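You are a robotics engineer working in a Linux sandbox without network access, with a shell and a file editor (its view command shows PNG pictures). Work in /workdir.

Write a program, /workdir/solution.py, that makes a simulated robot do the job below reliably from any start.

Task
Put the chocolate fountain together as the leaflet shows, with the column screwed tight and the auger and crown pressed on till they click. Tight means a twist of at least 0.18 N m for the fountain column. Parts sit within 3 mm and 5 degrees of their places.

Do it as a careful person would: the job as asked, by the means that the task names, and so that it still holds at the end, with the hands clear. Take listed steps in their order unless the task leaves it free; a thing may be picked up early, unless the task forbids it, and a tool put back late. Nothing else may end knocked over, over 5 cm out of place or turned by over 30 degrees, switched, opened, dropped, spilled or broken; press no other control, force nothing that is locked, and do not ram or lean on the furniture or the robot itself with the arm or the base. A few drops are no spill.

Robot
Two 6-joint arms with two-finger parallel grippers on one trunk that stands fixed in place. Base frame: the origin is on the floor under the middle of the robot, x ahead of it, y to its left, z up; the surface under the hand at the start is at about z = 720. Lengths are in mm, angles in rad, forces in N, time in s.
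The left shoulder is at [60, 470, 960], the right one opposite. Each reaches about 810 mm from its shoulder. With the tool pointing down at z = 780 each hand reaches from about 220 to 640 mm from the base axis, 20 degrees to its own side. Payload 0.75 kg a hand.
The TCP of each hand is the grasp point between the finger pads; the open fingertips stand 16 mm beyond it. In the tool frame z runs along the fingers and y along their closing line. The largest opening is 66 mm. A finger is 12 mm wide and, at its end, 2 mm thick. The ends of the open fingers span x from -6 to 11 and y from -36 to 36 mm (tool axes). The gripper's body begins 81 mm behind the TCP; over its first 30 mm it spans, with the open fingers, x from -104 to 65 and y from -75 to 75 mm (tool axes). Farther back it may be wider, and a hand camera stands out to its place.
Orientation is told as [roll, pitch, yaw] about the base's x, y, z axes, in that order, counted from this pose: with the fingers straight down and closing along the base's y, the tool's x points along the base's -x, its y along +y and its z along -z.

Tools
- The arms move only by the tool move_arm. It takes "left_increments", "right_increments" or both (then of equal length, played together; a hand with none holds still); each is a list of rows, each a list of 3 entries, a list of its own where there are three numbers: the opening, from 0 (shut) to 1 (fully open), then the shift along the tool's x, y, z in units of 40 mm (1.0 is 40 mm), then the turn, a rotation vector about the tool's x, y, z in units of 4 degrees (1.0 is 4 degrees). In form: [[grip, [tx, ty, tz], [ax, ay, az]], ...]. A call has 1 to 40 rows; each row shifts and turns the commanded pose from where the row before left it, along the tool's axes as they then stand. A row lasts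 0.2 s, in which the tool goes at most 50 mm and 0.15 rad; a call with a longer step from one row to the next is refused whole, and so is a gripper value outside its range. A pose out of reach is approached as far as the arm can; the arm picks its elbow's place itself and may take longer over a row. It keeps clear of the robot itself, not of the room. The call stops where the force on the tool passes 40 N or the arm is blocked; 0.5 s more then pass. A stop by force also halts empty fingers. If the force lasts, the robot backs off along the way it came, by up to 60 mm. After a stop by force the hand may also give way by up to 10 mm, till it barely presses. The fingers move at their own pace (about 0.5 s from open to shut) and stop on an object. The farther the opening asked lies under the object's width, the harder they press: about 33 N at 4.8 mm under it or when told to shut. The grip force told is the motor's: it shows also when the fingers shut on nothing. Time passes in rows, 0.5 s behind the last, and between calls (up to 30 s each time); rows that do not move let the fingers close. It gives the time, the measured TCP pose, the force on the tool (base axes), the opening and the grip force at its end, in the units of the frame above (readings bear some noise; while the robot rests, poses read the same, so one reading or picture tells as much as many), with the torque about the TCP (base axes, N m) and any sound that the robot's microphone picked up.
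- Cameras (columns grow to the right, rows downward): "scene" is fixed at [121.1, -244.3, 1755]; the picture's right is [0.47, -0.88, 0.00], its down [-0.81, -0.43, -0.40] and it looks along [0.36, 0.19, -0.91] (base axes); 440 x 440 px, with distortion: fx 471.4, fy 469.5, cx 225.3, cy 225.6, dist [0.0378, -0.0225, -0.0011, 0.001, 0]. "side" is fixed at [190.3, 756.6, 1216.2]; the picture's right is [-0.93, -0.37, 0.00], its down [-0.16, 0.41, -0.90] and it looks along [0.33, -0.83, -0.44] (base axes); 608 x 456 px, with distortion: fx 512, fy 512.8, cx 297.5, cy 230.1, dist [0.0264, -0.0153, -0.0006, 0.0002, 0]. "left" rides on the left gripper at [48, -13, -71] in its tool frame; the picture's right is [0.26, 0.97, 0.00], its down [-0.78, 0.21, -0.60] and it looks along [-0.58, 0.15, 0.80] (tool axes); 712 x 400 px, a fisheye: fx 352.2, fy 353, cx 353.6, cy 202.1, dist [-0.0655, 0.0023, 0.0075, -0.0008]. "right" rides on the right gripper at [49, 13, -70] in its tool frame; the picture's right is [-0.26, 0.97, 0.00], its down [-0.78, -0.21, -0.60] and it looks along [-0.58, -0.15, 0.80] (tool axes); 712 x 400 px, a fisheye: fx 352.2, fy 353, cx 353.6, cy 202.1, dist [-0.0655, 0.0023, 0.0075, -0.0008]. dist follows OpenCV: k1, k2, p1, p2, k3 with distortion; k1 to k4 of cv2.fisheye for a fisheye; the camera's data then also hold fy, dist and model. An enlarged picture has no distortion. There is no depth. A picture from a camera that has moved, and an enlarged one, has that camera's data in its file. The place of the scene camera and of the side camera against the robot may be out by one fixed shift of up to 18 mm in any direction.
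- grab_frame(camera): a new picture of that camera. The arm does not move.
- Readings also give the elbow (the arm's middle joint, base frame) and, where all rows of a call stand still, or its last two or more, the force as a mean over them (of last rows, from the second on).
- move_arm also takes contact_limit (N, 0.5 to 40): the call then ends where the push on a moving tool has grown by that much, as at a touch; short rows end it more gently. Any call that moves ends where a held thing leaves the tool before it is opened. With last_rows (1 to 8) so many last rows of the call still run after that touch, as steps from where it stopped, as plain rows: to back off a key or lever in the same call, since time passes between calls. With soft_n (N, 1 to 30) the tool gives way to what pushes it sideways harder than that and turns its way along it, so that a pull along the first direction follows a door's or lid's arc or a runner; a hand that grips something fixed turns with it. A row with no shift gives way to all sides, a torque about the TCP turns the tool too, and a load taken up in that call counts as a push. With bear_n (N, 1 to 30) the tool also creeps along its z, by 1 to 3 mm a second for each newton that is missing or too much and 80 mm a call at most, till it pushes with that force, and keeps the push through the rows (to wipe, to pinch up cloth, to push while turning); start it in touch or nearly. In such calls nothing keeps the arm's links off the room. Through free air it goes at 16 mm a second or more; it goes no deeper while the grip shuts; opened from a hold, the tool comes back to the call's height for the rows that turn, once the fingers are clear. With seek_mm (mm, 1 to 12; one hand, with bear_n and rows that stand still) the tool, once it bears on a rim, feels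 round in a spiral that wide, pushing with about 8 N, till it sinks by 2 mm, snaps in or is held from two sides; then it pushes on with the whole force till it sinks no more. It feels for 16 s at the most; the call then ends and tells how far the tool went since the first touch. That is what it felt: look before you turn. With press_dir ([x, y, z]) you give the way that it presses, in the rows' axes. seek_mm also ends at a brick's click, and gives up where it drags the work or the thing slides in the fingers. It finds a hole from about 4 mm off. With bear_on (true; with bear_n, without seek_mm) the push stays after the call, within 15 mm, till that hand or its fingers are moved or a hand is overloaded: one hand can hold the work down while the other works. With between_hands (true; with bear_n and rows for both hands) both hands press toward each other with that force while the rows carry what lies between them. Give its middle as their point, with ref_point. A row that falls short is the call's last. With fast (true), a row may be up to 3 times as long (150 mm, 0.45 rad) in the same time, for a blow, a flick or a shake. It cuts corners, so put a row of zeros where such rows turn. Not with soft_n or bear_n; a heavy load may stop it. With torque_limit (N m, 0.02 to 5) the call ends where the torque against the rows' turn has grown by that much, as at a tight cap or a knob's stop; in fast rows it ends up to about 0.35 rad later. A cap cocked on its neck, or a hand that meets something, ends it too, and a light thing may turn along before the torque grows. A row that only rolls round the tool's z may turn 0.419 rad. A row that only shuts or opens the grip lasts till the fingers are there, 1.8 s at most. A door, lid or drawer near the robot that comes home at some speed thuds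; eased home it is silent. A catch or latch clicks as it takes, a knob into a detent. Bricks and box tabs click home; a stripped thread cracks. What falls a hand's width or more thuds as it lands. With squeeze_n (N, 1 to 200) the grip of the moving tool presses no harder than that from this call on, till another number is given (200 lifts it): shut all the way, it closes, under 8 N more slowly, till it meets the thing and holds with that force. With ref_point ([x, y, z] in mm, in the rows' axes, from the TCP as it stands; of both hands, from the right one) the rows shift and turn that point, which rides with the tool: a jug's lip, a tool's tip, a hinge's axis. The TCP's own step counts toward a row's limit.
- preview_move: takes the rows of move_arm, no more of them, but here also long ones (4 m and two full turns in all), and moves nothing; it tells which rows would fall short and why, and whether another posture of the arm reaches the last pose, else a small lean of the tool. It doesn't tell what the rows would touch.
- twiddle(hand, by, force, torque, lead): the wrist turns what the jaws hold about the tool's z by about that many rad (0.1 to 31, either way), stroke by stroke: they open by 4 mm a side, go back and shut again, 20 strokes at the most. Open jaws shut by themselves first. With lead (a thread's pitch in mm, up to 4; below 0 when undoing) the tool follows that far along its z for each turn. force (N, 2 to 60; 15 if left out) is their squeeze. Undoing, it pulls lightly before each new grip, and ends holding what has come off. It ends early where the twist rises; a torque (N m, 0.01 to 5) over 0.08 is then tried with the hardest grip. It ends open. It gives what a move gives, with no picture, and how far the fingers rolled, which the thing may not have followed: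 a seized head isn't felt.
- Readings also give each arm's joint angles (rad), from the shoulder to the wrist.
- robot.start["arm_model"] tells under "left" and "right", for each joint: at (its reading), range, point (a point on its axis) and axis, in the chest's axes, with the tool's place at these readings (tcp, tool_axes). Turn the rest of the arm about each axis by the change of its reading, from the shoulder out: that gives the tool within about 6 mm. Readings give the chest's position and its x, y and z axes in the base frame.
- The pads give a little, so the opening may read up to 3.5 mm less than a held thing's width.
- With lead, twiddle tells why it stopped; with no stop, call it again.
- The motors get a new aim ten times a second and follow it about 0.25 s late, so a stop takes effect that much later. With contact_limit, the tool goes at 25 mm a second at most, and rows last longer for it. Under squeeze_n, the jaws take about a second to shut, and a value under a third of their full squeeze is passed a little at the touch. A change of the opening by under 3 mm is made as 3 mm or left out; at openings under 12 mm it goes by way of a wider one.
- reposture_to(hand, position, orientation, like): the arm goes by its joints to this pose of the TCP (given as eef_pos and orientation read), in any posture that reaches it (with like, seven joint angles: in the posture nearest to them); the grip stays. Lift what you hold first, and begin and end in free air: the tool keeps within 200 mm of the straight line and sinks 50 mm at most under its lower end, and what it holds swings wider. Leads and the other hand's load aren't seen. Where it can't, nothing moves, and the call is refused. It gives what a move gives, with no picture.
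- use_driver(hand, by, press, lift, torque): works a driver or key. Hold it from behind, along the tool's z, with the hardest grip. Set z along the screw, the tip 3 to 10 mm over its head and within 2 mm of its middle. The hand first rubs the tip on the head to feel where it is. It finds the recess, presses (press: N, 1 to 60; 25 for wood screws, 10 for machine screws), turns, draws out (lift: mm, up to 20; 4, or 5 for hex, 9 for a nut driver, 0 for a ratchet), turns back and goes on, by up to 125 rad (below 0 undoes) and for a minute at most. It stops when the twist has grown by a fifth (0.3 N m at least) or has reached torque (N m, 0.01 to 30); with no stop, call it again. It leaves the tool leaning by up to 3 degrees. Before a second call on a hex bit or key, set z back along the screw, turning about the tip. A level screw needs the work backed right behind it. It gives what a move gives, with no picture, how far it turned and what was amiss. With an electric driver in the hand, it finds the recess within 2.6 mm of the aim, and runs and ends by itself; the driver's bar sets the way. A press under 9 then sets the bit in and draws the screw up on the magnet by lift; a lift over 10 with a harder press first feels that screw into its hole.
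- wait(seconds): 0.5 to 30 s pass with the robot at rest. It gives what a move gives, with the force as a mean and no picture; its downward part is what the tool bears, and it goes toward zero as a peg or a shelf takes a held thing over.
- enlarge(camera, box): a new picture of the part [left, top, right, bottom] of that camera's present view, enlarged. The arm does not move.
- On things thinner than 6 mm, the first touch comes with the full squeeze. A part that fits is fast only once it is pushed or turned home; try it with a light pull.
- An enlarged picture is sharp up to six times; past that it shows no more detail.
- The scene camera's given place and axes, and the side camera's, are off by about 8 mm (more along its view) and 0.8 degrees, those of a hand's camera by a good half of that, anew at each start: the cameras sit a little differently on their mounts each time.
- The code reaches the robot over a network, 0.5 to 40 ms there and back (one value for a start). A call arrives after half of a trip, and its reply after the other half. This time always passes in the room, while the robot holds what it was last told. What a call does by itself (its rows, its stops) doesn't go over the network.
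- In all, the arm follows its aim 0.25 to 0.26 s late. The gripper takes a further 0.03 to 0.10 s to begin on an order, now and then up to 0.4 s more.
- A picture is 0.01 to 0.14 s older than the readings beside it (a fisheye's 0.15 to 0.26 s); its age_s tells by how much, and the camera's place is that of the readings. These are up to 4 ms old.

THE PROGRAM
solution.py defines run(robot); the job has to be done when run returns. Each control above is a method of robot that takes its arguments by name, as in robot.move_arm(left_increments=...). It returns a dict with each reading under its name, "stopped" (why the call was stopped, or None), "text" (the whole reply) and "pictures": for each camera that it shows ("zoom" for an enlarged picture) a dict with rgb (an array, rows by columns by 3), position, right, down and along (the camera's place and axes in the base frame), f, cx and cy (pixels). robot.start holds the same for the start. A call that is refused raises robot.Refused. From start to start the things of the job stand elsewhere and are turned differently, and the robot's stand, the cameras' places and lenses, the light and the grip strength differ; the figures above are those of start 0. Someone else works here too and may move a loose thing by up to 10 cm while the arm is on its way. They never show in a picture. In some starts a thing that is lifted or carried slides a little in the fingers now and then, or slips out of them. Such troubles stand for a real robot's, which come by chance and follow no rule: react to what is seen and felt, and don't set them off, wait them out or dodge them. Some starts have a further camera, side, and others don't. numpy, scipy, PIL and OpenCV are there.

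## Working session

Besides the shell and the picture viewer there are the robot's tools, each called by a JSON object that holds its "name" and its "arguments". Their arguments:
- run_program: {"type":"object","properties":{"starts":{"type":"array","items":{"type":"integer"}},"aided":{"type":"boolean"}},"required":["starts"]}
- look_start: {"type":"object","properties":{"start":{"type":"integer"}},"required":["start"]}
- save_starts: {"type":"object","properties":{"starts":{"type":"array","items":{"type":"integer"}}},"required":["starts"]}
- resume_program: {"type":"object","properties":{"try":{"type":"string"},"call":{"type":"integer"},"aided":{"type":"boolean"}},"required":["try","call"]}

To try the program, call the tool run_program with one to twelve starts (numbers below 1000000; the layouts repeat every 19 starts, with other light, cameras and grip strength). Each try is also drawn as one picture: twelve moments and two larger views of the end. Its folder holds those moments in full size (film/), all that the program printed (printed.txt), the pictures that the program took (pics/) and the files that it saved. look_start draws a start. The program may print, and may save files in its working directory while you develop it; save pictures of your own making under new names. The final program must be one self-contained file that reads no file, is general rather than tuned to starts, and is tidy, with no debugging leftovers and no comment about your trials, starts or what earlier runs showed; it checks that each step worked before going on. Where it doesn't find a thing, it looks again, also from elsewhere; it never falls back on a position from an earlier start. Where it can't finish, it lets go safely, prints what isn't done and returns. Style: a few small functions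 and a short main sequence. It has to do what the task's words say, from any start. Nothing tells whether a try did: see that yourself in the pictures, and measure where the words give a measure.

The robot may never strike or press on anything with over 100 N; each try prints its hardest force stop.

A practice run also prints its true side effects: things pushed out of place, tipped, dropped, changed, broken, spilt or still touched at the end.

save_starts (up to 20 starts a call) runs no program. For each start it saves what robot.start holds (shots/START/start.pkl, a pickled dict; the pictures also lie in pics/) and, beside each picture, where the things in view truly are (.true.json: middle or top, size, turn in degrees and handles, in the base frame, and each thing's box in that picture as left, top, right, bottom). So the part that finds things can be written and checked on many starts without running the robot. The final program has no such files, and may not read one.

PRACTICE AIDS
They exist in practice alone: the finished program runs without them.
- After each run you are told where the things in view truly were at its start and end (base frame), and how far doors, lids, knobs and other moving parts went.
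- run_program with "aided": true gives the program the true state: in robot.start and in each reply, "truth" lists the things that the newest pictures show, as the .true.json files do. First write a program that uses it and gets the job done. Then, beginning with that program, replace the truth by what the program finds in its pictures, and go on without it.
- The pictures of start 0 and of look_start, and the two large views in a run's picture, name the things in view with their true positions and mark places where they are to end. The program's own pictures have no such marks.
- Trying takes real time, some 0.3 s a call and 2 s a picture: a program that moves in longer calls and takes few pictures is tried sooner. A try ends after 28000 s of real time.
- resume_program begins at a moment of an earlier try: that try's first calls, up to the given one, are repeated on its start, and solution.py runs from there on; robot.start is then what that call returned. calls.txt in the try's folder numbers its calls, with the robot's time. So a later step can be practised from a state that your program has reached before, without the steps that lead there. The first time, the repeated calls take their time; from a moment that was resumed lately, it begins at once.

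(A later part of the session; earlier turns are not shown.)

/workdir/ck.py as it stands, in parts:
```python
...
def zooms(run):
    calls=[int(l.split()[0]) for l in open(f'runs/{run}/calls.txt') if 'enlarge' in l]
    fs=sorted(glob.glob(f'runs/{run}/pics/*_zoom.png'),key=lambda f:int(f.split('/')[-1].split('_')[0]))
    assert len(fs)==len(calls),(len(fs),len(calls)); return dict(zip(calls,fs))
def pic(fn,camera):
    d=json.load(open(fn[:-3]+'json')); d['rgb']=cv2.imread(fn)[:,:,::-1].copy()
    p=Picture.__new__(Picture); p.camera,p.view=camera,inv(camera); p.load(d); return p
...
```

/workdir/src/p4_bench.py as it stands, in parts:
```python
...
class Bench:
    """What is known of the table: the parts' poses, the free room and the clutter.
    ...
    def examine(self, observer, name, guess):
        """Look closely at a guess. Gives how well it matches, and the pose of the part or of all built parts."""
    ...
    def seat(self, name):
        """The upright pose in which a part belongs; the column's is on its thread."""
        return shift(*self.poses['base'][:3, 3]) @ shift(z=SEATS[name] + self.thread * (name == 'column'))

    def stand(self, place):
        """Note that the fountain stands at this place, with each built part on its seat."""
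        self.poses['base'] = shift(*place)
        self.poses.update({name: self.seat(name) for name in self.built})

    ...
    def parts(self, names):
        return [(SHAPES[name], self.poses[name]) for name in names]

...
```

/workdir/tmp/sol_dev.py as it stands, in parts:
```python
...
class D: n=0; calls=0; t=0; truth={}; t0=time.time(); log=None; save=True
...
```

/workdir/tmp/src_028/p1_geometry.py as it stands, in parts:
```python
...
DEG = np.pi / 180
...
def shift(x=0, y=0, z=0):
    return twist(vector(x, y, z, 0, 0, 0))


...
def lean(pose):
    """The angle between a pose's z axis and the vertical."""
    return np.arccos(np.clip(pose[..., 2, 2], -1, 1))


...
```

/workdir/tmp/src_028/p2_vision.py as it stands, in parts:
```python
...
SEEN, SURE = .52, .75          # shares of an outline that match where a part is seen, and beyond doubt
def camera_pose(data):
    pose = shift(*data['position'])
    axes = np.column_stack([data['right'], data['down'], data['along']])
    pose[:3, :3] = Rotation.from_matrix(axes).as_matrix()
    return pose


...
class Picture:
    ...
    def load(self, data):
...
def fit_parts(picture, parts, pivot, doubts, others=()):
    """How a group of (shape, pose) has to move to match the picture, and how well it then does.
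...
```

```bash
cd /workdir && cat src/dbg.py src/dbg2.py src/dbg3.py src/dbg4.py; cat mkd mkf rs sm lg; cat ed.py zs.py ck.py sh.py; ls runs | tail -15; ls runs/028_start105 runs/028_start105/pics | head -20
```

```text
# ---- dev hooks
import pickle, time, os, sys
np.set_printoptions(precision=2,suppress=True,linewidth=200)
NAMES={'fountain base':'base','fountain basin':'basin','large fountain tier':'large tier','middle fountain tier':'middle tier','small fountain tier':'small tier','fountain auger':'auger','fountain column':'column','fountain crown':'crown'}
class D: n=0; calls=0; t=0; truth={}; t0=time.time(); log=None; save=True
def log(*a):
    if D.log is None: D.log=open('log.txt','w') if D.save else sys.stdout
    print('[%d %.0fs]'%(D.calls,D.t),*a,file=D.log,flush=True)
def overlay(pic,things,others=()):
    im=(pic.rgb*(.7+.3*pic.open[...,None])).astype(np.uint8); im[...,2][pic.open<.5]+=50
    for (s,T),e in zip(things,outlines(things,others)):
        for u in pic.project(apply(T,e[0])): cv2.circle(im,tuple(np.round(np.clip(u,-9,9999)*16).astype(int)),20,(0,90,255),-1,cv2.LINE_AA,4)
    return im
_fit=fit
def fit(picture,scene,mean,cov,others=()):
    x,S,m=_fit(picture,scene,mean,cov,others); D.n+=1
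    nm='+'.join(next((k for k,v in SHAPES.items() if v is s),'fingers').split()[0] for s,_ in scene(x))
    if D.save: cv2.imwrite('f%03d.jpg'%D.n,overlay(picture,scene(x),others)[:,:,::-1],[1,80])
    else: D.last=overlay(picture,scene(x),others)
    log('  fit',D.n,nm,'m=%.2f'%m,'z=%.1f'%np.sqrt((x-mean)@inv(cov)@(x-mean)),*(((x[:6]*[1,1,1,57.3,57.3,57.3]).round(1),'+-',(np.sqrt(np.diag(S))[:6]*[1,1,1,57.3,57.3,57.3])[:5].round(1)) if len(x)<20 else ()))
    return x,S,m
class Spy:
    def __init__(s,robot):
        s.r=robot; s.start=robot.start; s.Refused=robot.Refused; s.note(robot.start)
    def note(s,r):
        D.t=r.get('t',D.t)
        for t in r.get('truth',[]):
            if t['name'] in NAMES: D.truth[NAMES[t['name']]]=t
        ex={k:v for k,v in r.items() if not k.startswith(('left_','right_','chest','left joints','right joints','stops so')) and k not in('t','text','pictures','truth','arm_model') and v}
        if ex: log('  >>',ex)
    def __getattr__(s,n):
        def f(**k):
            D.calls+=1; r=getattr(s.r,n)(**k); s.note(r); return r
        return f
def true(name):
    t=D.truth.get(name); return t and (t['centre'],t['tilt'],t['yaw'])
_fit_parts=fit_parts
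def fit_parts(picture,parts,pivot,doubts,others=()):
    nm=lambda L:[(next(k for k,v in SHAPES.items() if v is s),T) for s,T in L]
    r=_fit_parts(picture,parts,pivot,doubts,others)
    if D.save: pickle.dump(dict(jpg=cv2.imencode('.jpg',picture.rgb,[1,95])[1],open=cv2.imencode('.png',np.uint8(picture.open))[1],f=picture.focal,c=picture.centre,camera=picture.camera,parts=nm(parts),pivot=pivot,doubts=doubts,others=nm(others),r=r),open('f%03d.pkl'%D.n,'wb'))
    return r
import zlib,base64
def checkpoint(bench):
    st0=bench.robot.start; A=[{k:v for k,v in a.__dict__.items() if k not in('robot','reading')} for a in bench.arms]
    B={k:v for k,v in bench.__dict__.items() if k not in('robot','arms','clutter','bare','overviews')}
    lens={n:{**p,'rgb':p['rgb']*0} for n,p in st0['pictures'].items()}
    rd=bench.robot.wait(seconds=.5); rd={k:v for k,v in rd.items() if k!='pictures'}
    open('ck%d.txt'%D.calls,'wb').write(base64.b64encode(zlib.compress(pickle.dumps((A,B,bench.clutter.data,np.uint8(np.clip(bench.bare,0,255)),lens,rd,D.calls,D.n))))); log('CHECKPOINT',bench.built[-1])
def restore(robot,blob):
    A,B,cl,bare,lens,rd,D.calls,D.n=pickle.loads(zlib.decompress(base64.b64decode(blob)))
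    robot.start={**rd,'pictures':lens}; b=Bench.__new__(Bench); b.__dict__.update(B,overviews=[],robot=robot,clutter=cKDTree(cl),bare=np.float32(bare),arms=[])
    for d in A: a=Arm.__new__(Arm); a.__dict__.update(d,robot=robot,reading=rd); b.arms.append(a)
    return b
def wrap(name,after=None,before=None,cls=None):
    f=getattr(cls,name) if cls else globals()[name]
    def g(*a,**k):
        if before: before(*a)
        try: r=f(*a,**k)
        except Mishap as e:
            if not hasattr(e,'told'): e.told=1; log('MISHAP',name,str(e)[:110])
            raise
        if after: after(r,*a)
        return r
    g.__name__=name
    if cls: setattr(cls,name,g)
    else: globals()[name]=g
def rel(n):
    try: return np.subtract(true(n)[0],[*true('base')[0][:2],720+SEATS[n]+SHAPES[n].height/2]).round(),true(n)[1]
    except Exception: return ()
D.goal=None
def _tr(a,*_):
    if D.goal is not None:
        o=a.outward(D.goal); off=a.load_pose[:3,3]-D.goal; log('   sink',np.r_[off@o,off@np.cross([0,0,1],o),off[2],(a.read_pose()-a.command)[2,3]].round(1),a.reading[a.name+'_ft_force'][2])
wrap('nudge',before=_tr,cls=Arm)
def _sk(r,a,g,s): _tr(a); D.goal=None; log('sunk',a.load,(a.load_pose[:3,3]-g).round(1))
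wrap('sink',_sk,lambda a,g,s:setattr(D,'goal',g),Arm)
wrap('bear',lambda r,a,f,*_:a.load and log('bear',f,a.reading[a.name+'_ft_force'],a.load_pose[2,3].round(1),a.clicked),cls=Arm)
wrap('survey',lambda r,b:log('survey lost',b.lost),cls=Bench)
wrap('plan',lambda r,b,n:log('PLAN',n,r[0].arm.name,round(r[0].cost,2),r[1],'tilt',round(180-lean(r[0].grasp)/DEG),'w',r[0].width))
wrap('take',lambda r,b,n,l:log('held',n,(untwist(l.grasp@l.arm.held)*[1,1,1,57.3,57.3,57.3]).round(1),l.arm.opening,l.arm.reading[l.arm.name+'_grip_force']))
def _sl(r,b,a):
    x=untwist(inv(D.h)@a.held)*[1,1,1,57.3,57.3,0]
    if norm(x)>4: log('SLID',a.load,x.round(1))
wrap('see_load',_sl,lambda b,a:setattr(D,'h',a.held))
wrap('hover',lambda r,b,a,p,h:log('hover',a.load,h,*rel(a.load)))
wrap('pass_edge',lambda r,b,a,p,h:log('passed',a.load,round(h),*rel(a.load),'est',(a.load_pose-r)[:3,3].round(1)))
wrap('fit_on',lambda r,b,a,s:log('FITTED',D.nm,D.nm in b.built,b.off_seat(D.nm).round(1),round(lean(b.poses[D.nm])/DEG,1),*rel(D.nm)),lambda b,a,s:setattr(D,'nm',a.load))
wrap('best_stroke',lambda r,b:log('SCREW',r[0].arm.name,round(r[0].cost,2),'tilt',round(180-lean(r[0].grasp)/DEG),round(r[1]/DEG)))
wrap('stroke',lambda r,b,l,s,T:log('stroke',r,*np.int32(np.array(T[D.k:][-14:])*100),'n',len(T)-D.k,'sd%.2f'%np.std(T[D.k:]),'o',D.o),lambda b,l,s,T:setattr(D,'k',len(T)))
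wrap('grip',lambda r,a,w:setattr(D,'o',a.opening))
wrap('see_column',lambda r,b,a:log('left',round(b.thread,1),true('column') and (true('column')[0][2],(true('column')[2]-true('base')[2])%360,true('base'))))
for n_ in ('put_on','screw_tight'): wrap(n_,before=lambda b,*_:checkpoint(b))
for n_ in ('clear_hands','prepare','make_room','look_for','calibrate','set_down','reach_for','carry'): wrap(n_)
_run=run
_att=attempt
def attempt(b,step,*a): return D.t<2200 and _att(b,step,*a)
def run(robot):
    robot=Spy(robot)
    if 'BLOB' in globals():
        b=restore(robot,BLOB); globals().update(Bench=lambda r:b,prepare=lambda b:0,make_room=lambda b,n:0)
        if 'large tier' in b.built or globals().get('SCREWED'): globals().update(screw_tight=lambda b,t:0)
    _run(robot); log('END',*[(n.split()[0],*rel(n)) for n in EDGES])
_send=Arm.send; _carry=carry; D.carry=False; D.drop=None
def carry(b,a,p):
    if D.drop is None:
        D.rng=np.random.default_rng(int(abs(np.sum(b.robot.start['pictures']['scene']['position']))*10)); D.drop=DROPS(D.rng); log('DROPS',D.drop)
    D.carry=True
    try: _carry(b,a,p)
    finally: D.carry=False
def send(s,postures,**o):
    if D.carry and s.load in D.drop:
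        D.drop.remove(s.load); k=min(D.rng.integers(2,ROWS),len(postures)-1); _send(s,postures[:k]); s.grip=min(1,(s.opening+8)/66)
        try: _send(s,postures[k:k+2])
        except Mishap: pass
        s.set_opening(0); s.restart(np.zeros(6)); raise Mishap('INJECTED %s %s'%(s.load,s.load_pose[:3,3].round()))
    _send(s,postures,**o)
Arm.send=send
wrap('survey',lambda r,b:[log('   true',n,true(n)) for n in b.lost],cls=Bench)
wrap('plan',before=lambda b,n:log('FROM',n,SHAPES[n].middle(b.poses[n]).round(),round(lean(b.poses[n])/DEG),true(n)))
ROWS=9
DROPS=lambda r:['auger','crown',str(r.choice(['basin','column','large tier','small tier']))]
DROPS=lambda r:['auger','crown']
_send3=Arm.send
def send(s,postures,**o):
    if D.carry and s.load=='auger' and s.load in D.drop:
        postures=[q+[0,0,0,.25*D.rng.choice([1]),0,0]*np.array(min(1,(i+1)/2)) for i,q in enumerate(postures)]
    _send3(s,postures,**o)
Arm.send=send
def upright(b):
    for _ in range(4):
        look_for(b,'crown')
        if D.drop is not None and 'crown' not in D.drop and lean(b.poses['crown'])<.2: return log('UPRIGHT',true('crown'))
        log('FROM crown',round(lean(b.poses['crown'])/DEG),true('crown'))
        leg=relay(b,foreseen(b,'crown'),'crown',np.inf)
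        if not leg: raise Mishap('no leg')
        take(b,'crown',leg); set_down(b,leg.arm,leg.end); retire(b,leg.arm)
def run(robot):
    b=Bench(Spy(robot)); attempt(b,prepare); attempt(b,upright); attempt(b,put_on,'basin'); attempt(b,put_on,'auger'); log('END',b.built,rel('auger'))
def attempt(b,step,*a): return D.t<900 and _att(b,step,*a)
_lf=look_for
def look_for(b,*n):
    if D.t>900: raise Mishap('late')
    _lf(b,*n)
./mk p1_geometry p2_vision p3_arm p4_bench p5_plan p6_handle p7_main "$@"
#!/bin/bash
cd /workdir; ./mkd; python3 -c "s=open('solution.py').read().rstrip()+'\n'; open('solution.py','w').write(s)"; python3 -m py_compile solution.py; wc -l solution.py; md5sum solution.py
#!/bin/bash
# rs RUN N files...: build with checkpoint N of RUN embedded as BLOB
cd /workdir; echo "BLOB='$(cat runs/$1/ck$2.txt)'" > src/blob.py; shift; shift; ./mk p1_geometry p2_vision p3_arm p4_bench p5_plan p6_handle "$@" blob
#!/bin/bash
# sm RUN starts... : events summary
r=$1; shift
for s in "$@"; do echo == $s; ./lg ${r}_start$s . 9000 | grep -E "MISHAP|>>|FITTED.*False|lost \[.+\]|END|sunk.* ([89]|[1-9][0-9]+)\.[0-9]*\]" | grep -v -E "snap|sunk (auger|crown).* (9|1[0-5])\.[0-9]*\]" | sed -E "s/array//g; s/[(']//g; s/\.([],])/\1/g" | cut -c1-200 | head -${N:-14}; done
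#!/bin/bash
# lg RUN pattern [n]: compact log from the first line matching pattern
sed -n "/$2/,\$p" runs/$1*/log.txt | sed -E 's/ +/ /g; s/\.0([],)])/\1/g; s/\[ /[/g; s/ \]/]/g; s/, /,/g; s/ \+- \[[^]]*\]//' | head -${3:-200}
F={k:f'/workdir/src/{v}.py' for k,v in dict(g='p1_geometry',v='p2_vision',a='p3_arm',b='p4_bench',p='p5_plan',h='p6_handle',m='p7_main',d='dbg').items()}
def sub(f,a,b):
    f=F.get(f,f); s=open(f).read(); assert s.count(a)==1,(f,a,s.count(a)); open(f,'w').write(s.replace(a,b))
def span(f,a,z,b):
    f=F.get(f,f); s=open(f).read(); assert s.count(a)==1,(f,a,s.count(a)); i=s.index(a); j=s.index(z,i+1) if z else len(s); open(f,'w').write(s[:i]+b+s[j:])
exec(open('/workdir/ck.py').read())
# zs.py run size cols call...
Z=zooms(sys.argv[1]); ims=[]; sz=int(sys.argv[2])
for c in map(int,sys.argv[4:]):
    k=min(j for j in Z if j>=c); im=cv2.resize(cv2.imread(Z[k]),(sz,sz),interpolation=cv2.INTER_AREA); cv2.putText(im,str(k),(4,18),0,.6,(0,0,255),2); ims.append(im[:,:,::-1])
sheet(ims,sz,int(sys.argv[3]))
# offline: load a checkpoint and the zoom pictures of a run
for f in ('p1_geometry','p2_vision','p3_arm','p4_bench','p5_plan','p6_handle','p7_main','dbg'): exec(open(f'/workdir/src/{f}.py').read())
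import glob,json,re
D.save=False
class R: pass
def state(run,after=0):
    n=min(k for k in (int(f.split('/ck')[1][:-4]) for f in glob.glob(f'runs/{run}/ck*.txt')) if k>=after)
    return restore(R(),open(f'runs/{run}/ck{n}.txt','rb').read()),n
def zooms(run):
    calls=[int(l.split()[0]) for l in open(f'runs/{run}/calls.txt') if 'enlarge' in l]
    fs=sorted(glob.glob(f'runs/{run}/pics/*_zoom.png'),key=lambda f:int(f.split('/')[-1].split('_')[0]))
    assert len(fs)==len(calls),(len(fs),len(calls)); return dict(zip(calls,fs))
def pic(fn,camera):
    d=json.load(open(fn[:-3]+'json')); d['rgb']=cv2.imread(fn)[:,:,::-1].copy()
    p=Picture.__new__(Picture); p.camera,p.view=camera,inv(camera); p.load(d); return p
def sheet(ims,size=400,cols=4):
    ims=[cv2.resize(i,(size,size),interpolation=cv2.INTER_AREA) for i in ims]
    while len(ims)%cols: ims.append(ims[0]*0)
    cv2.imwrite('/workdir/tmp/a.png',np.vstack([np.hstack(ims[j:j+cols]) for j in range(0,len(ims),cols)])[:,:,::-1])
import sys,glob,cv2,numpy as np
# usage: sh.py run_dir size cols n1 n2 ... | a-b
d=glob.glob('/workdir/runs/'+sys.argv[1]+'*')[0] if not sys.argv[1].startswith('/') else sys.argv[1]; size=int(sys.argv[2]); cols=int(sys.argv[3]); ims=[]
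for a in sys.argv[4:]:
    ns=range(int(a.split('-')[0]),int(a.split('-')[1])+1) if '-' in a else [int(a)]
    for n in ns:
        im=cv2.imread(f'{d}/f{n:03d}.jpg')
        if im is None: continue
        im=cv2.resize(im,(size,size),interpolation=cv2.INTER_AREA); cv2.putText(im,str(n),(4,18),0,.6,(0,0,255),2); ims.append(im)
while len(ims)%cols: ims.append(ims[0]*0)
cv2.imwrite('/workdir/tmp/a.png',np.vstack([np.hstack(ims[j:j+cols]) for j in range(0,len(ims),cols)]))
027_start75
027_start77
027_start78
027_start79
027_start84
028_start100
028_start101
028_start102
028_start103
028_start104
028_start105
028_start106
028_start107
028_start108
028_start109
runs/028_start105:
calls.txt
film
film.png
pics
printed.txt
solution.py

runs/028_start105/pics:
000_left.json
000_left.png
000_right.json
000_right.png
000_scene.json
000_scene.png
000_side.json
000_side.png
004_zoom.json
004_zoom.png
005_zoom.json
```

```bash
cd /workdir && ls runs | sed 's/_.*//' | uniq -c | tail -12; cat t_stats.py; ./lg 025_start50 "PLAN small" 60
```

```text
      1 017
      3 018
      3 019
      1 020
      3 021
      8 022
      1 023
      8 024
      8 025
      8 026
      8 027
     10 028
import pickle,glob,sys,numpy as np,collections
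S=collections.defaultdict(list)
for fn in sorted(sum((glob.glob(f'runs/{r}_start*/f*.pkl') for r in sys.argv[1:]),[])):
    d=pickle.load(open(fn,'rb')); n=d['parts'][0][0] if len(d['parts'])==1 else 'stack'
    k='scene' if d['camera'][2,3]>1500 else 'hand' if len(d['doubts'])==7 or n in('stack','base') else 'load'
    if k=='load' and np.linalg.norm(d['doubts'][0])>3: continue
    S[k,n].append((d['r'][1],fn[5:8]+'/'+fn.split('start')[1][:-4]))
for k,v in sorted(S.items()):
    v=sorted(v); m=np.array([a for a,_ in v]); print(*k,len(m),'med %.2f'%np.median(m),' '.join('%.0f'%(100*a) for a in m[(m>.4)&(m<.76)][:22]))
[66 124s] PLAN small tier left 2.2 False tilt 15 w 39
[66 124s] PLAN crown right 0.18 True tilt 15 w 50.8
[67 144s] CHECKPOINT base
[68 144s] fit 39 base m=0.91 z=0.1 [0.1 -0.1 -0.3 -0. -0. 0.]
[69 144s] fit 40 basin m=0.98 z=0.0 [-0. -0. -0. -0. -0. -0.]
[70 144s] fit 41 large m=0.96 z=0.1 [-0. -0. -0.1 -0. -0. 0.]
[71 144s] fit 42 middle m=0.90 z=0.4 [-0.2 0.1 1. 0.1 0.1 -0.]
[72 144s] fit 43 small m=0.99 z=0.0 [0. 0. -0.1 0. 0. 0.]
[73 144s] fit 44 crown m=0.89 z=0.2 [-0.1 0.1 0.4 0.1 0. -0.]
[74 144s] fit 45 column m=0.92 z=0.3 [-0.2 0.1 0.6 -0.3 0.2 -0.1]
[75 144s] fit 46 auger m=0.81 z=0.5 [0.1 -0.2 -0.3 -0. -0. -0.1]
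[76 144s] survey lost []
[76 144s] PLAN basin right 0.82 True tilt 26 w 3
[79 153s] fit 47 basin m=0.98 z=0.2 [-0.3 0.1 -0.9 0.1 0.1 -0.]
[87 163s] fit 48 basin m=0.92 z=1.6 [1.1 0.9 0.6 -0.7 0. -4.1]
[87 163s] fit 49 basin m=0.94 z=1.0 [3.9 2.7 0.7 -0.7 0. -1.5]
[87 163s] fit 50 basin m=0.90 z=0.5 [5.3 3.8 0.6 -0.7 0.1 -0.2]
[87 163s] SLID basin [6.7 -0. 0.1 -0.4 0.4 -0.]
[87 163s] held basin [6.8 -1.4 -0.3 -0.4 0.6 -0.7] 2.6 27.6
[91 171s] fit 51 basin m=0.99 z=0.2 [0.1 -0.2 0.3 -0.2 -0.1 0.]
[91 171s] fit 52 basin m=0.99 z=0.1 [0.1 -0.3 0.5 -0.3 -0. 0.]
[91 171s] fit 53 basin m=0.99 z=0.1 [0.1 -0.3 0.5 -0.3 -0.1 0.]
[91 171s] hover basin 34 [3. -1. 32.] 1
[93 173s] fit 54 base m=0.60 z=0.4 [0.6 1.1 0.1 0. -0. -0.]
[93 173s] sink [1.7 -3.5 21.5 0.7] 2.4
[94 174s] sink [0.7 -1.4 18.7 -0.3] 1.2
[95 175s] sink [-1. -0.8 14.3 -2.7] -0.1
[96 175s] sink [-1.1 0.6 14.6 -0.4] 1.9
[97 176s] sink [-1.2 0.8 11.5 -1.7] -0.1
[98 177s] sink [-1.7 0.7 9.7 -1.5] 0.3
[99 178s] sink [-1.2 0.6 7.8 -1.3] 0.8
[100 178s] sink [-1. 0.4 6.2 -1.] 1.8
[101 179s] sink [-0.9 0. 3.6 -1.7] 0.9
[102 180s] sink [-0. -0.4 1.9 -1.4] 1.2
[103 180s] sink [0.5 -0.4 1.3 0.2] 2.4
[104 181s] sink [1.2 -0.3 0.5 1.5] 2.8
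[105 182s] sink [0.9 -0.5 -1.8 1.3] 2.1
[105 182s] sunk basin [1. 0.1 -1.8]
[107 183s] fit 55 basin m=0.86 z=0.2 [-0.1 0. -0.3 0.3 0.2 0.3]
[107 183s] fit 56 basin m=0.86 z=0.2 [-0.4 -0. -0.5 0.4 0.2 0.1]
[107 183s] fit 57 basin m=0.86 z=0.2 [-0.5 -0.1 -0.5 0.4 0.2 0.]
[107 183s] passed basin 16 [0. 1. 9.] 1 est [0.4 -0. 10.4]
[107 183s] sink [0.3 -0.2 10.4 1.3] 3.0
[108 185s] sink [0.4 -0.1 10. 2.9] 3.2
[109 186s] sink [0.4 -0.2 7.5 2.5] 3.3
[110 186s] sink [-0.5 0.1 3.7 0.5] 1.8
[111 187s] sink [-0.8 0.3 1.5 0.2] 1.5
[112 188s] sink [0.2 0.4 0.9 1.7] 4.1
[113 188s] sink [0.5 0.2 0.8 3.5] 5.6
[114 189s] sink [0.7 0.1 0.5 5.3] 7.4
[115 190s] sink [0.5 0.1 0.4 7.] 9.0
[116 190s] sink [0.6 0. 0.4 9.] 11.0
[117 191s] sink [0.6 -0.1 0.5 3.1] 7.6
[117 191s] sunk basin [0.5 0.2 0.5]
[122 197s] fit 58 basin m=0.94 z=0.3 [0.4 0.5 1. 0.2 0.1 -0.]
[122 197s] FITTED basin True [0. 0. 0.] 0.0 [0. 1. 0.] 0
[124 205s] CHECKPOINT basin
[125 205s] fit 59 base+basin m=0.96 z=1.3 [-0.9 -0.5 0.4 -0. -0. -0.]
[126 205s] fit 60 large m=0.97 z=0.0 [0. -0. -0. -0. 0. 0.]
[127 205s] fit 61 middle m=0.93 z=0.3 [-0.2 0.1 0.7 0. 0. -0.]
```

```bash
cd /workdir && cat runs/028_start104/printed.txt; cat runs/028_start105/printed.txt; grep -n -i -E "stop|left the|slip" runs/028_start10[2-5]/calls.txt | cut -c1-260 | head -20; sed -n 1,5p runs/028_start104/calls.txt
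```

```text
put_on: stopped in row 3 (right hand): the force on the tool passed its limit at 40 N (the readings are from after the stop); the commanded pose is now the measured one
put_on: stopped in row 10 (right hand): the held thing left the tool; the commanded pose is now the measured one
put_on: stopped in row 5 (left hand): the held thing left the tool; the commanded pose is now the measured one
put_on: the column does not go on
The column is tight, at 0.37 N m.
The fountain is assembled.
The column is tight, at 0.45 N m.
put_on: stopped in row 19 (right hand): the held thing left the tool; the commanded pose is now the measured one
put_on: the small tier is not where it was
The fountain is assembled.
1 7.0 s move_arm
2 11.7 s move_arm
3 11.7 s enlarge
4 12.4 s enlarge
5 13.3 s enlarge
```

```bash
cd /workdir && python3 t_stats.py 024 025 026; for r in runs/02[456]_start*; do grep -B1 FITTED $r/log.txt | grep fit | awk '{print $5,$6}' | grep -E "^(basin|column|large|middle|small)"; done | sort | awk '{a[$1]=a[$1]" "substr($2,5)} END{for(k in a) print k,a[k]}'
```

```text
hand auger 789 med 0.25 40 40 40 40 40 40 40 41 41 41 41 41 41 41 41 41 42 42 42 43 43 43
hand base 46 med 0.83 50 52 60 60 66 66 66 66 68 68 70 70
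hand basin 48 med 0.98 
hand column 286 med 0.85 58 59 60 61 61 61 62 65 65 65 65 66 66 66 67 67 69 69 69 69 69 70
hand crown 857 med 0.21 40 40 40 40 40 40 41 41 41 41 41 41 41 42 42 42 42 42 42 42 42 42
hand large tier 44 med 0.96 74
hand middle tier 45 med 0.98 
hand small tier 51 med 0.98 
hand stack 172 med 0.79 40 44 48 50 53 54 56 58 59 59 59 59 59 61 61 62 64 64 64 64 65 65
load auger 71 med 0.89 74 76
load basin 87 med 0.97 66 68 68
load column 131 med 0.82 44 46 50 50 56 58 59 64 65 66 67 68 68 69 70 71 71 72 72 73 74 74
load crown 59 med 0.97 53 56
load large tier 108 med 0.96 
load middle tier 107 med 0.97 
load small tier 82 med 0.98 
scene auger 894 med 0.22 40 41 41 41 43 43 44 44 44 44 44 46 46 46 49 49 52 54 55 56 57 57
scene base 75 med 0.94 
scene basin 66 med 0.96 
scene column 389 med 0.42 40 40 41 41 41 42 42 42 42 42 42 42 42 42 43 43 43 43 44 44 44 45
scene crown 830 med 0.32 40 40 40 40 40 40 40 40 41 41 41 41 41 41 41 41 41 42 42 42 42 42
scene large tier 208 med 0.97 53
scene middle tier 231 med 0.99 
scene small tier 257 med 0.99 
scene stack 349 med 0.89 40 49 56 60 60 60 60 60 60 60 60 60 61 61 61 61 61 61 61 61 61 61
column  69 78 78 79 79 80 80 81 85 85 86 89 90 91 92 94 95 95 96 96
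small  83 84 90 90 91 91 93 93 93 94 95 95 96 96 96 96 98 99 99 99
basin  89 90 91 93 94 94 94 94 94 95 95 95 95 96 96 97 97 97 97 98 98 98 98 00
large  74 90 91 93 93 94 94 94 95 96 96 96 96 96 97 97 97 98 98 98
middle  77 83 88 89 90 92 94 94 94 94 95 95 96 96 96 96 97 97 98 99
```

```bash
cd /workdir && python3 - <<'E'
L=[l.split() for l in open('runs/028_start104/calls.txt')]
s=''
for l in L[:420]:
    s+={'move_arm':'m','enlarge':'E','wait':'w'}.get(l[3],'?')
    if int(l[0])%50==0: s+=f'|{l[0]} {l[1]}\n'
print(s)
print(set(len(l) for l in L))
E
ls runs/028_start104/film
```

```text
mmEEEEEEEEEmwEmwEmwEmwEmwEmwEmmmwEmwEmwEmwEmwEmwEm|50 118.3
EEEEEEEEEEEEEEEEEEmmwEmmmmmmwEmmwEwEEmmmmmmmmmmwEm|100 180.3
mmmmmmmmmmmmmmwEmEEEEEEEEmwEmmmmmmwEmmwEwEmmmmmmmm|150 242.4
mmmmwEmmmmmmmmmmmmmmmmmmmmmmmmmmmmEEEEEEEEEEmwEmmm|200 298.4
mmmwEmmwEwEmmmmmmmmmmwEmmmmmmmmmmmmmmmmmmmmmmmmmEE|250 352.2
EEEEEmwEmmmmmmwEmmmmmEEEEEEEEEEmwEmmmmmmwEmwEmmmmm|300 448.4
mmmmmmmmmmmmmEEEEEEEmwEmmmmmmwEmmmmmEEEEEEEEEEmwEm|350 532.7
mmmmmwEmmmwEmmwEwEmwEmmwEwEwEmmwEwEmwEmmwEwEwEmmwE|400 602.6
wEwEmmwEwEwEmmmEEEEE
{4}
00_0s.png
01_42s.png
02_96s.png
03_155s.png
04_232s.png
05_324s.png
06_535s.png
07_733s.png
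08_909s.png
09_1062s.png
10_1307s.png
11_1507s.png
```

```bash
cd /workdir && python3 - <<'E'
L=[l.split() for l in open('runs/028_start105/calls.txt')]
s=''
for l in L[600:]:
    s+={'move_arm':'m','enlarge':'E','wait':'w'}.get(l[3],'?')
    if int(l[0])%50==0: s+=f'|{l[0]} {l[1]}\n'
print(s)
E
sed -n 150,262p runs/028_start104/calls.txt | awk '{printf "%s:%s%s ",$1,$2,substr($4,1,1)}'; python3 zs.py 028_start104 300 5 157 186 197 205 209 211 223 249 258 266
```

```text
mmwEmEEEEEmwEmmmmmmwEmwEmmmmmmmmmmmmmmmmmmmmmmEEEE|650 822.3
EmwEmmmmmmwEmmwEmmwEwEmmmmmmmmmmmmwEmwEwEmmmmmmmmm|700 880.3
mmmmmwEmmmmmmmmmmmmmmmmmmwEmEEEEmwEmmmmmmwEmwEmmmm|750 940.6
mmmmmmmmmmmmmmmmEEEEmwEmmmmmmwEmmmmmEEEEEEEEEEEEEE|800 1006.7
EEEEEEEEEEEEEEEEEEEEEEEEEEEEEEEEEEEEEEEEEmwEwEwEwE|850 1030.3
wEwEmwEwEwEwEwEwEmmwEmEEEEEEEEEEEEEEEEmwEmmmmmmwEm|900 1092.4
wEmmmmmmmmmmmmmmmmmmmEEEEEEEmwEmmmmmmwEmmwEwEmmmmm|950 1159.2
mmmmmmmmwEmmmmmmmmmmmmmmEE
150:242.4m 151:243.1m 152:243.8m 153:244.6m 154:245.3m 155:246.3w 156:246.3e 157:248.0m 158:248.7m 159:249.4m 160:250.2m 161:250.9m 162:251.6m 163:252.4m 164:253.1m 165:253.8m 166:254.6m 167:255.3m 168:256.0m 169:256.7m 170:257.5m 171:258.2m 172:258.9m 173:259.6m 174:261.4m 175:262.7m 176:263.8m 177:265.0m 178:266.1m 179:267.2m 180:268.4m 181:270.2m 182:272.5m 183:273.8m 184:281.2m 185:281.2e 186:281.5e 187:281.8e 188:282.0e 189:282.3e 190:282.5e 191:282.8e 192:283.1e 193:283.1e 194:283.4e 195:292.2m 196:293.2w 197:293.3e 198:294.9m 199:296.8m 200:298.4m 201:299.9m 202:301.2m 203:303.8m 204:304.8w 205:304.8e 206:306.8m 207:308.0m 208:309.0w 209:309.0e 210:310.7w 211:310.7e 212:311.7m 213:312.5m 214:313.2m 215:313.9m 216:314.7m 217:315.4m 218:316.1m 219:316.9m 220:317.6m 221:318.3m 222:319.3w 223:319.3e 224:320.8m 225:321.5m 226:322.2m 227:323.0m 228:323.7m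 229:324.4m 230:325.2m 231:325.9m 232:326.6m 233:327.4m 234:328.1m 235:328.8m 236:329.5m 237:330.3m 238:331.0m 239:331.7m 240:332.5m 241:333.2m 242:334.9m 243:336.2m 244:338.4m 245:339.7m 246:342.0m 247:343.4m 248:351.7m 249:351.8e 250:352.2e 251:352.5e 252:352.7e 253:353.1e 254:353.3e 255:353.6e 256:372.7m 257:373.7w 258:373.7e 259:375.2m 260:377.1m 261:379.1m 262:381.0m 
```

View /workdir/tmp/a.png

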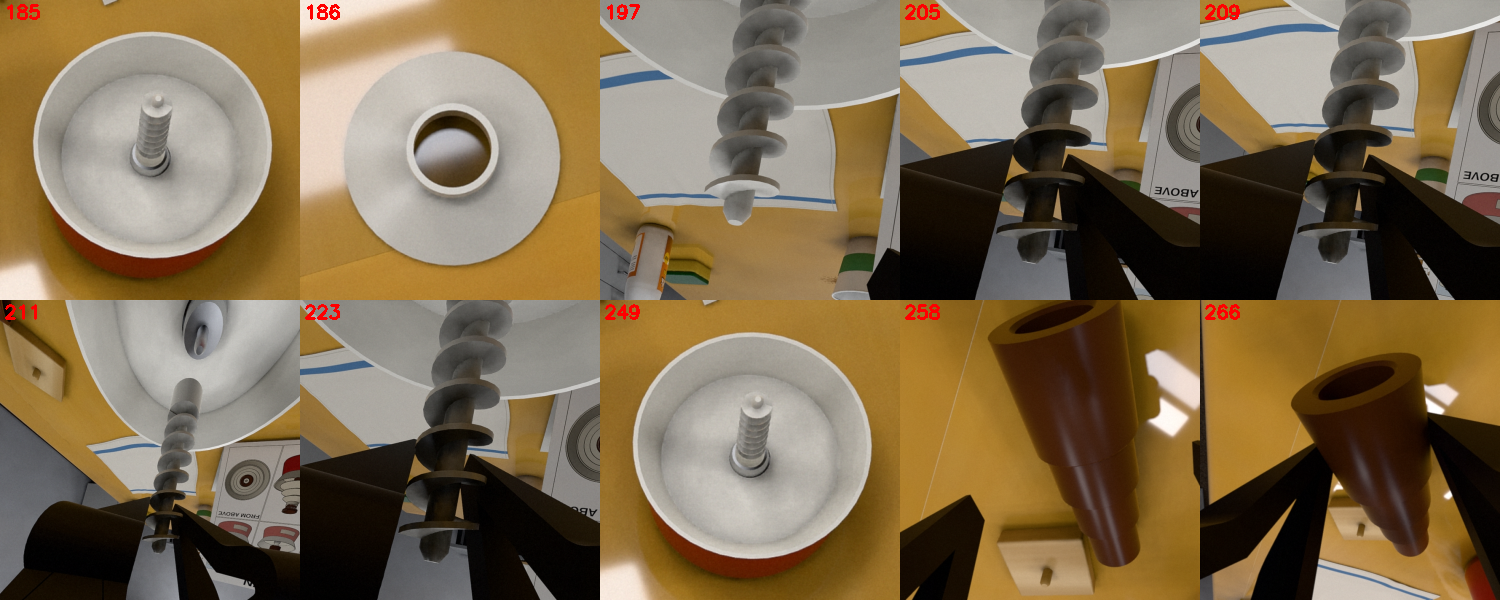

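```bash
cd /workdir && grep -H "left the tool" runs/0{1,2}*/printed.txt | sed -E 's/runs\///; s/printed.txt//; s/the held thing.*//' ; for f in $(grep -l "left the tool" runs/02*/log.txt); do echo $f; grep -E "PLAN|held |MISHAP.*left the|hover" $f | grep -B2 "MISHAP" | cut -c1-110; done; python3 zs.py 028_start105 400 4 787 867 871 873 874 877 975 976
```

```text
022_start43/:screw_tight: stopped in row 2 (right hand): 
022_start44/:put_on: stopped in row 5 (right hand): 
022_start44/:screw_tight: stopped in row 4 (right hand): 
024_start42/:put_on: stopped in row 7 (right hand): 
024_start42/:put_on: stopped in row 5 (right hand): 
027_start79/:put_on: stopped in row 7 (left hand): 
028_start102/:put_on: stopped in row 7 (right hand): 
028_start103/:put_on: stopped in row 6 (right hand): 
028_start104/:put_on: stopped in row 10 (right hand): 
028_start104/:put_on: stopped in row 5 (left hand): 
028_start105/:put_on: stopped in row 19 (right hand): 
runs/022_start43/log.txt
[177 270s] hover column 138 [  0.  -1. 132.] 2
[339 445s]   >> {'stopped': 'stopped in row 2 (right hand): the held thing left the tool; the commanded pose i
[339 445s] MISHAP stroke stopped in row 2 (right hand): the held thing left the tool; the commanded pose is no
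runs/022_start44/log.txt
[221 332s] held column [-1.4  0.2  1.2  0.4 -1.9 -0.1] 40.6 33.1
[222 334s]   >> {'stopped': 'stopped in row 5 (right hand): the held thing left the tool; the commanded pose i
[222 334s] MISHAP carry stopped in row 5 (right hand): the held thing left the tool; the commanded pose is now
--
[252 380s] hover column 138 [  1.   1. 141.] 1
[439 589s]   >> {'stopped': 'stopped in row 4 (right hand): the held thing left the tool; the commanded pose i
[439 589s] MISHAP bear stopped in row 4 (right hand): the held thing left the tool; the commanded pose is now 
runs/024_start42/log.txt
[178 266s] PLAN column right 2.37 False tilt 96 w 48
[187 295s]   >> {'stopped': 'stopped in row 7 (right hand): the held thing left the tool; the commanded pose i
[187 295s] MISHAP take stopped in row 7 (right hand): the held thing left the tool; the commanded pose is now 
--
[658 874s] held middle tier [-0.5 -0.1 -0.9 -0.2  0.1 -0.3] 43.8 32.9
[659 877s]   >> {'stopped': 'stopped in row 5 (right hand): the held thing left the tool; the commanded pose i
[659 877s] MISHAP carry stopped in row 5 (right hand): the held thing left the tool; the commanded pose is now
runs/027_start79/log.txt
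[228 271s] PLAN auger left 1.6 True tilt 75 w 21
[237 308s]   >> {'stopped': 'stopped in row 7 (left hand): the held thing left the tool; the commanded pose is
[237 308s] MISHAP take stopped in row 7 (left hand): the held thing left the tool; the commanded pose is now t
```

View /workdir/tmp/a.png

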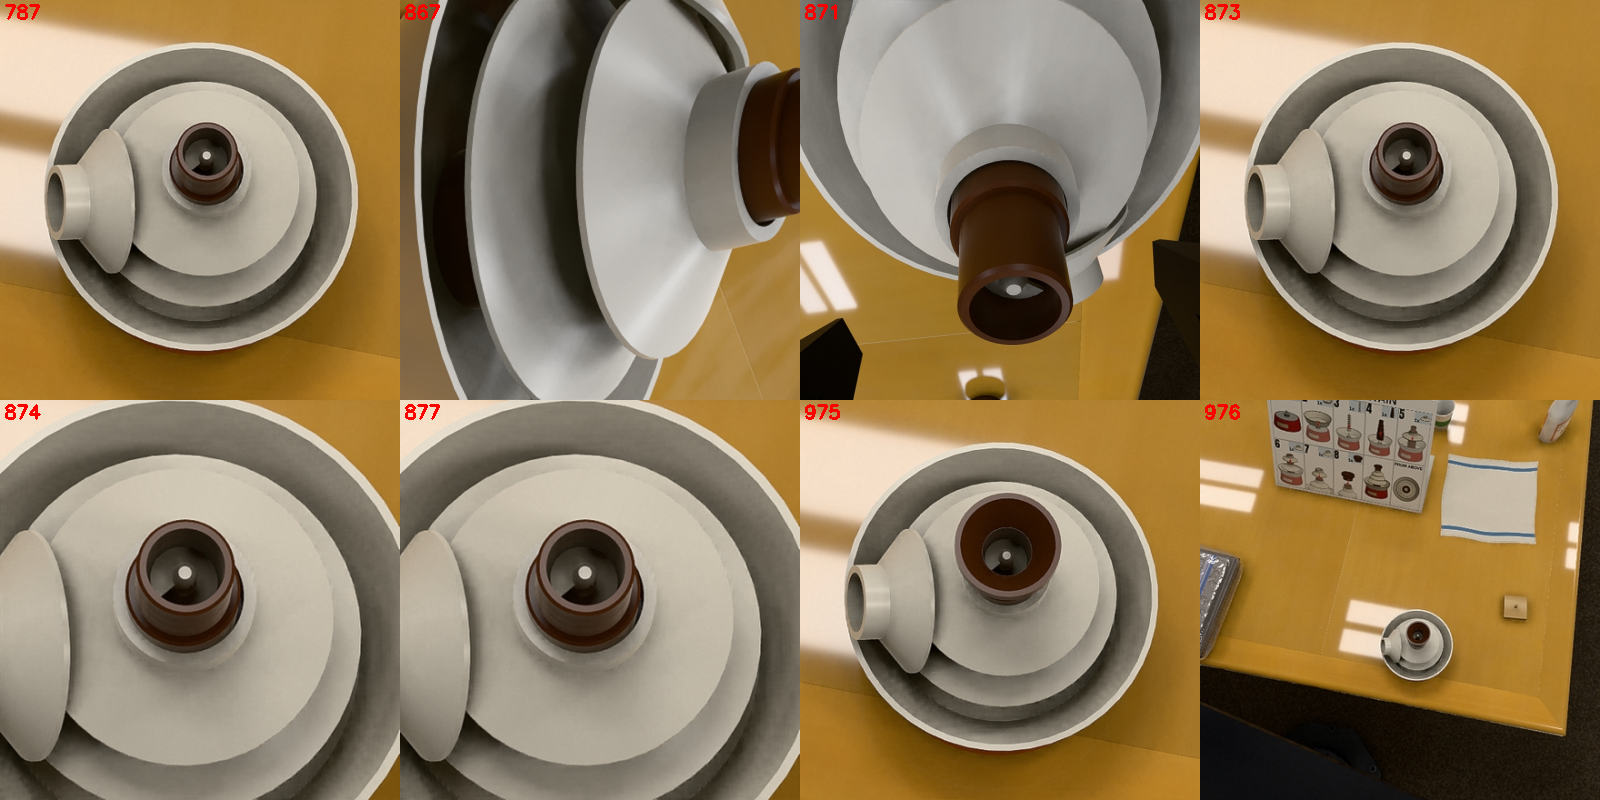

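```bash
cd /workdir
cat > t_fall.py <<'E'
exec(open('/workdir/ck.py').read())
import time
Z=zooms('028_start105'); cam=camera_pose(json.load(open('runs/028_start105/pics/000_scene.json')))
p=pic(Z[767],cam); ray=cam[:3,:3]@np.r_[(np.array([220,220])-p.centre)/p.focal,1]; pl=cam[:3,3]+ray*(798-cam[2,3])/ray[2]
b=Bench.__new__(Bench); b.camera=cam; b.levelled=True; b.poses={}; b.built=['base','basin','auger','column','large tier','middle tier']; b.lost=['small tier']; b.thread=0; b.arms=[]
b.stand([*pl[:2],720])
ch,m=fit_parts(p,b.parts(b.built),pl,np.diag([6,6,12,.02,.02,.01])); b.camera=inv(ch)@cam
b.picture=lambda pts:pic(Z[D.k],b.camera)
if __name__=='__main__':
  for k in (767,787): D.k=k; print(k,b.examine(b,'basin',b.seat('basin'))[0])
  for k in (767,787,874): D.k=k; print(k,b.examine(b,'small tier',b.seat('small tier'))[0],b.examine(b,'crown',b.seat('crown'))[0])
  b.built+=['small tier','crown']; b.lost=[]; D.k=975; print(b.examine(b,'basin',b.seat('basin'))[0])
  b.stand(b.poses['base'][:3,3])
  for n in b.built[3:]: print(n,b.examine(b,n,b.seat(n))[0])
E
python3 t_fall.py 2>&1 | cut -c1-150
```

```text
[0 0s]   fit 1 base+basin+auger+column+large+middle m=0.90 z=1.7 [-1.  -0.6  5.2  0.1 -0.3  0. ] +- [0.4 0.3 0.7 0.2 0.2]
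[0 0s]   fit 2 base+basin+auger+column+large+middle m=0.91 z=1.1 [ 0.   0.  -0.1 -0.  -0.   0. ] +- [0.2 0.1 0.6 0.  0. ]
767 0.9124403822448941
[0 0s]   fit 3 base+basin+auger+column+large+middle m=0.88 z=1.8 [ 0.  -0.  -0.2 -0.   0.   0. ] +- [0.2 0.1 0.6 0.  0. ]
787 0.8836671420242002
[0 0s]   fit 4 small m=0.30 z=0.7 [-2.   0.4 -0.4  0.7 -0.4  0. ] +- [0.6 0.3 2.2 1.3 1.4]
[0 0s]   fit 5 crown m=0.31 z=3.4 [-11.4  -6.9  -1.    0.1  -0.7  -0. ] +- [0.5 0.3 2.1 1.2 1.1]
767 0.2958467459994392 0.0
[0 0s]   fit 6 small m=0.35 z=0.7 [-1.5 -2.2 -0.1 -0.2 -0.2 -0. ] +- [0.5 0.3 2.1 0.9 1.2]
[0 0s]   fit 7 crown m=0.31 z=2.8 [-9.5  5.7 -0.8 -0.   0.1 -0. ] +- [0.5 0.3 2.1 1.2 1.1]
787 0.3484105904968825 0.0
[0 0s]   fit 8 small m=0.25 z=0.8 [-2.  -0.2 -0.4 -0.9 -0.5 -0. ] +- [0.5 0.2 2.1 0.8 0.9]
[0 0s]   fit 9 crown m=0.25 z=2.8 [-9.6  5.6 -0.6 -0.9 -0.1  0. ] +- [0.5 0.2 2.1 1.  0.9]
874 0.25124615348741564 0.0
[0 0s]   fit 10 base+basin+auger+column+large+middle+small+crown m=0.82 z=1.8 [ 0.1  0.  -0.1 -0.  -0.   0. ] +- [0.2 0.1 0.6 0.  0. ]
0.8161493472454419
[0 0s]   fit 11 column m=0.40 z=0.1 [-0.2 -0.  -0.  -0.  -0.1 -0. ] +- [1.8 1.8 2.2 1.5 1.5]
column 0.3999841313039292
[0 0s]   fit 12 large m=0.81 z=0.2 [ 0.1 -0.   0.3  0.  -0.  -0. ] +- [0.3 0.3 1.8 1.  0.8]
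large tier 0.8091132161190406
[0 0s]   fit 13 middle m=0.78 z=0.2 [ 0.  -0.9  0.  -0.   0.1 -0. ] +- [0.4 0.3 1.9 1.1 0.9]
middle tier 0.7784890257303333
[0 0s]   fit 14 small m=0.27 z=0.4 [-1.3 -1.1 -0.2 -0.1  0.1 -0. ] +- [0.5 0.4 2.2 1.3 1.2]
small tier 0.2739892996709582
[0 0s]   fit 15 crown m=0.95 z=0.2 [ 0.1  0.1  0.2  0.  -0.4  0. ] +- [0.5 0.2 1.8 0.9 0.8]
crown 0.9524016053753657
```

```bash
cd /workdir && python3 zs.py 028_start105 230 7 861 863 865 867 871 874 875 876 877 878 879 880 881 882 883 884 885 886 887 888 891
```

```text
(no output)
```

View /workdir/tmp/a.png

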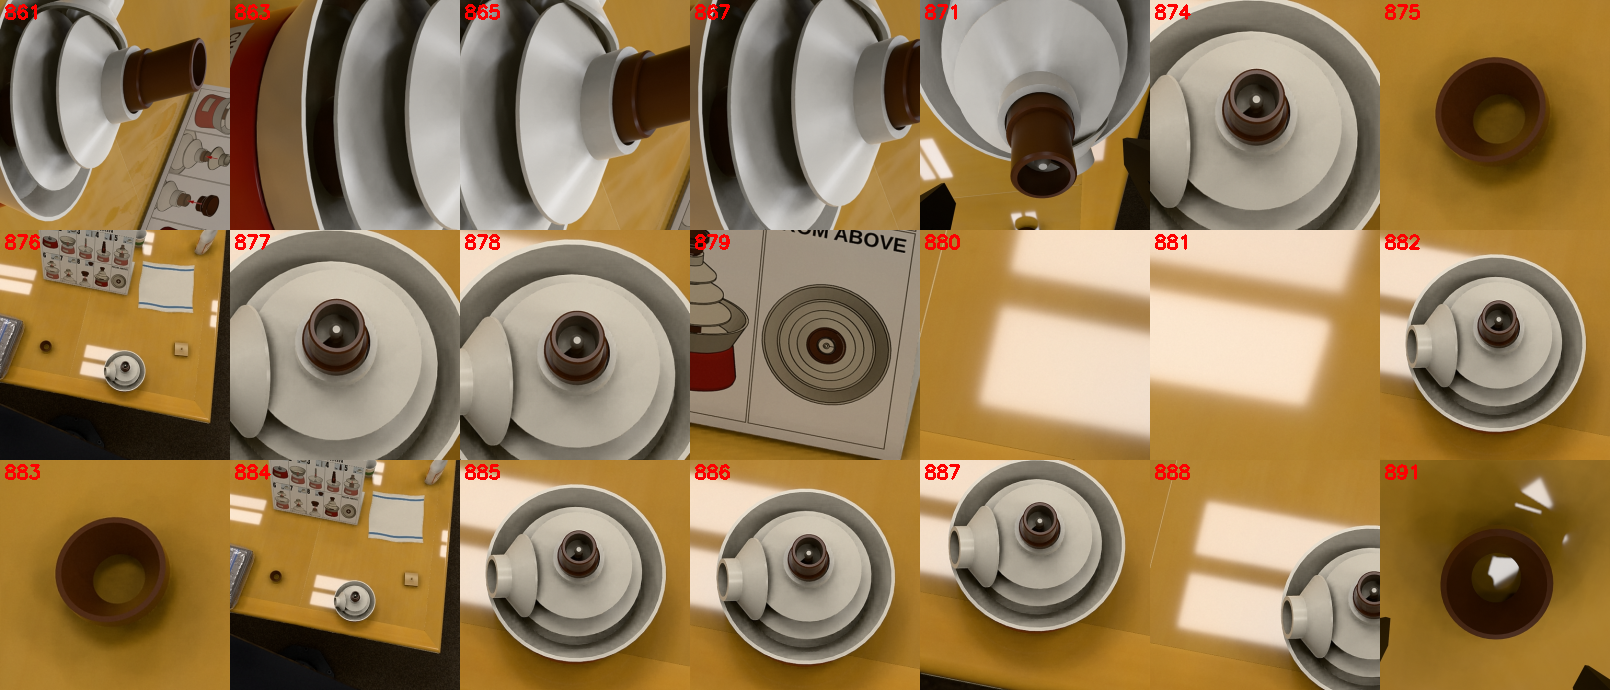

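```bash
cd /workdir && cat > tmp/x.py <<'E'
__name__='x'
exec(open('/workdir/t_fall.py').read())
D.k=874
for dz in (-8,-14,-20,-26):
    m,r=b.examine(b,'small tier',b.seat('small tier')@shift(z=dz)); print(dz,round(m,2),(r['small tier']-b.seat('small tier'))[:3,3],lean(r['small tier'])/DEG)
E
python3 tmp/x.py | grep -v fit
```

```text
-8 0.25 [-0.23  0.09 -8.23] 0.39262726016313676
-14 0.25 [ -1.8   -0.55 -14.58] 0.590520932539502
-20 0.17 [  0.05  -1.56 -20.07] 0.009168167800081898
-26 0.42 [  0.46   0.26 -26.06] 0.25892864623438894
```

```bash
cd /workdir && cat > tmp/x.py <<'E'
__name__='x'
exec(open('/workdir/t_fall.py').read())
for D.k in (874,877):
  for dz in (-22,-23,-24,-25,-27,-28,-30,-32,-35,-40,-45):
    m,r=b.examine(b,'small tier',b.seat('small tier')@shift(z=dz)); print(dz,round(m,2),(r['small tier']-b.seat('small tier'))[:3,3],round(lean(r['small tier'])/DEG,1))
for k in (874,877,878): d=json.load(open(Z[k][:-3]+'json')); print(d['f'],(220-d['cx'])/d['f'],(220-d['cy'])/d['f'])
E
python3 tmp/x.py | grep -v fit
```

```text
-22 0.46 [ -0.22   0.13 -22.08] 0.2
-23 0.34 [  0.67  -0.43 -22.99] 0.1
-24 0.4 [  0.12   0.22 -24.08] 0.2
-25 0.42 [  0.32   0.24 -25.08] 0.2
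-27 0.0 [  0.   0. -27.] 0.0
-28 0.0 [  0.   0. -28.] 0.0
-30 0.0 [  0.   0. -30.] 0.0
-32 0.0 [  0.   0. -32.] 0.0
-35 0.0 [  0.   0. -35.] 0.0
-40 0.0 [  0.   0. -40.] 0.0
-45 0.0 [  0.   0. -45.] 0.0
-22 0.48 [ -0.29   0.15 -22.1 ] 0.2
-23 0.42 [ -0.07   0.14 -23.06] 0.2
-24 0.42 [  0.09   0.22 -24.08] 0.2
-25 0.48 [  1.09  -1.5  -25.19] 0.5
-27 0.0 [  0.   0. -27.] 0.0
-28 0.0 [  0.   0. -28.] 0.0
-30 0.0 [  0.   0. -30.] 0.0
-32 0.0 [  0.   0. -32.] 0.0
-35 0.0 [  0.   0. -35.] 0.0
-40 0.0 [  0.   0. -40.] 0.0
-45 0.0 [  0.   0. -45.] 0.0
3396.8 0.034238106453132355 0.07798516250588788
3396.8 0.034238106453132355 0.07798516250588788
3290.8 0.028139054333292814 0.07189741096389934
```

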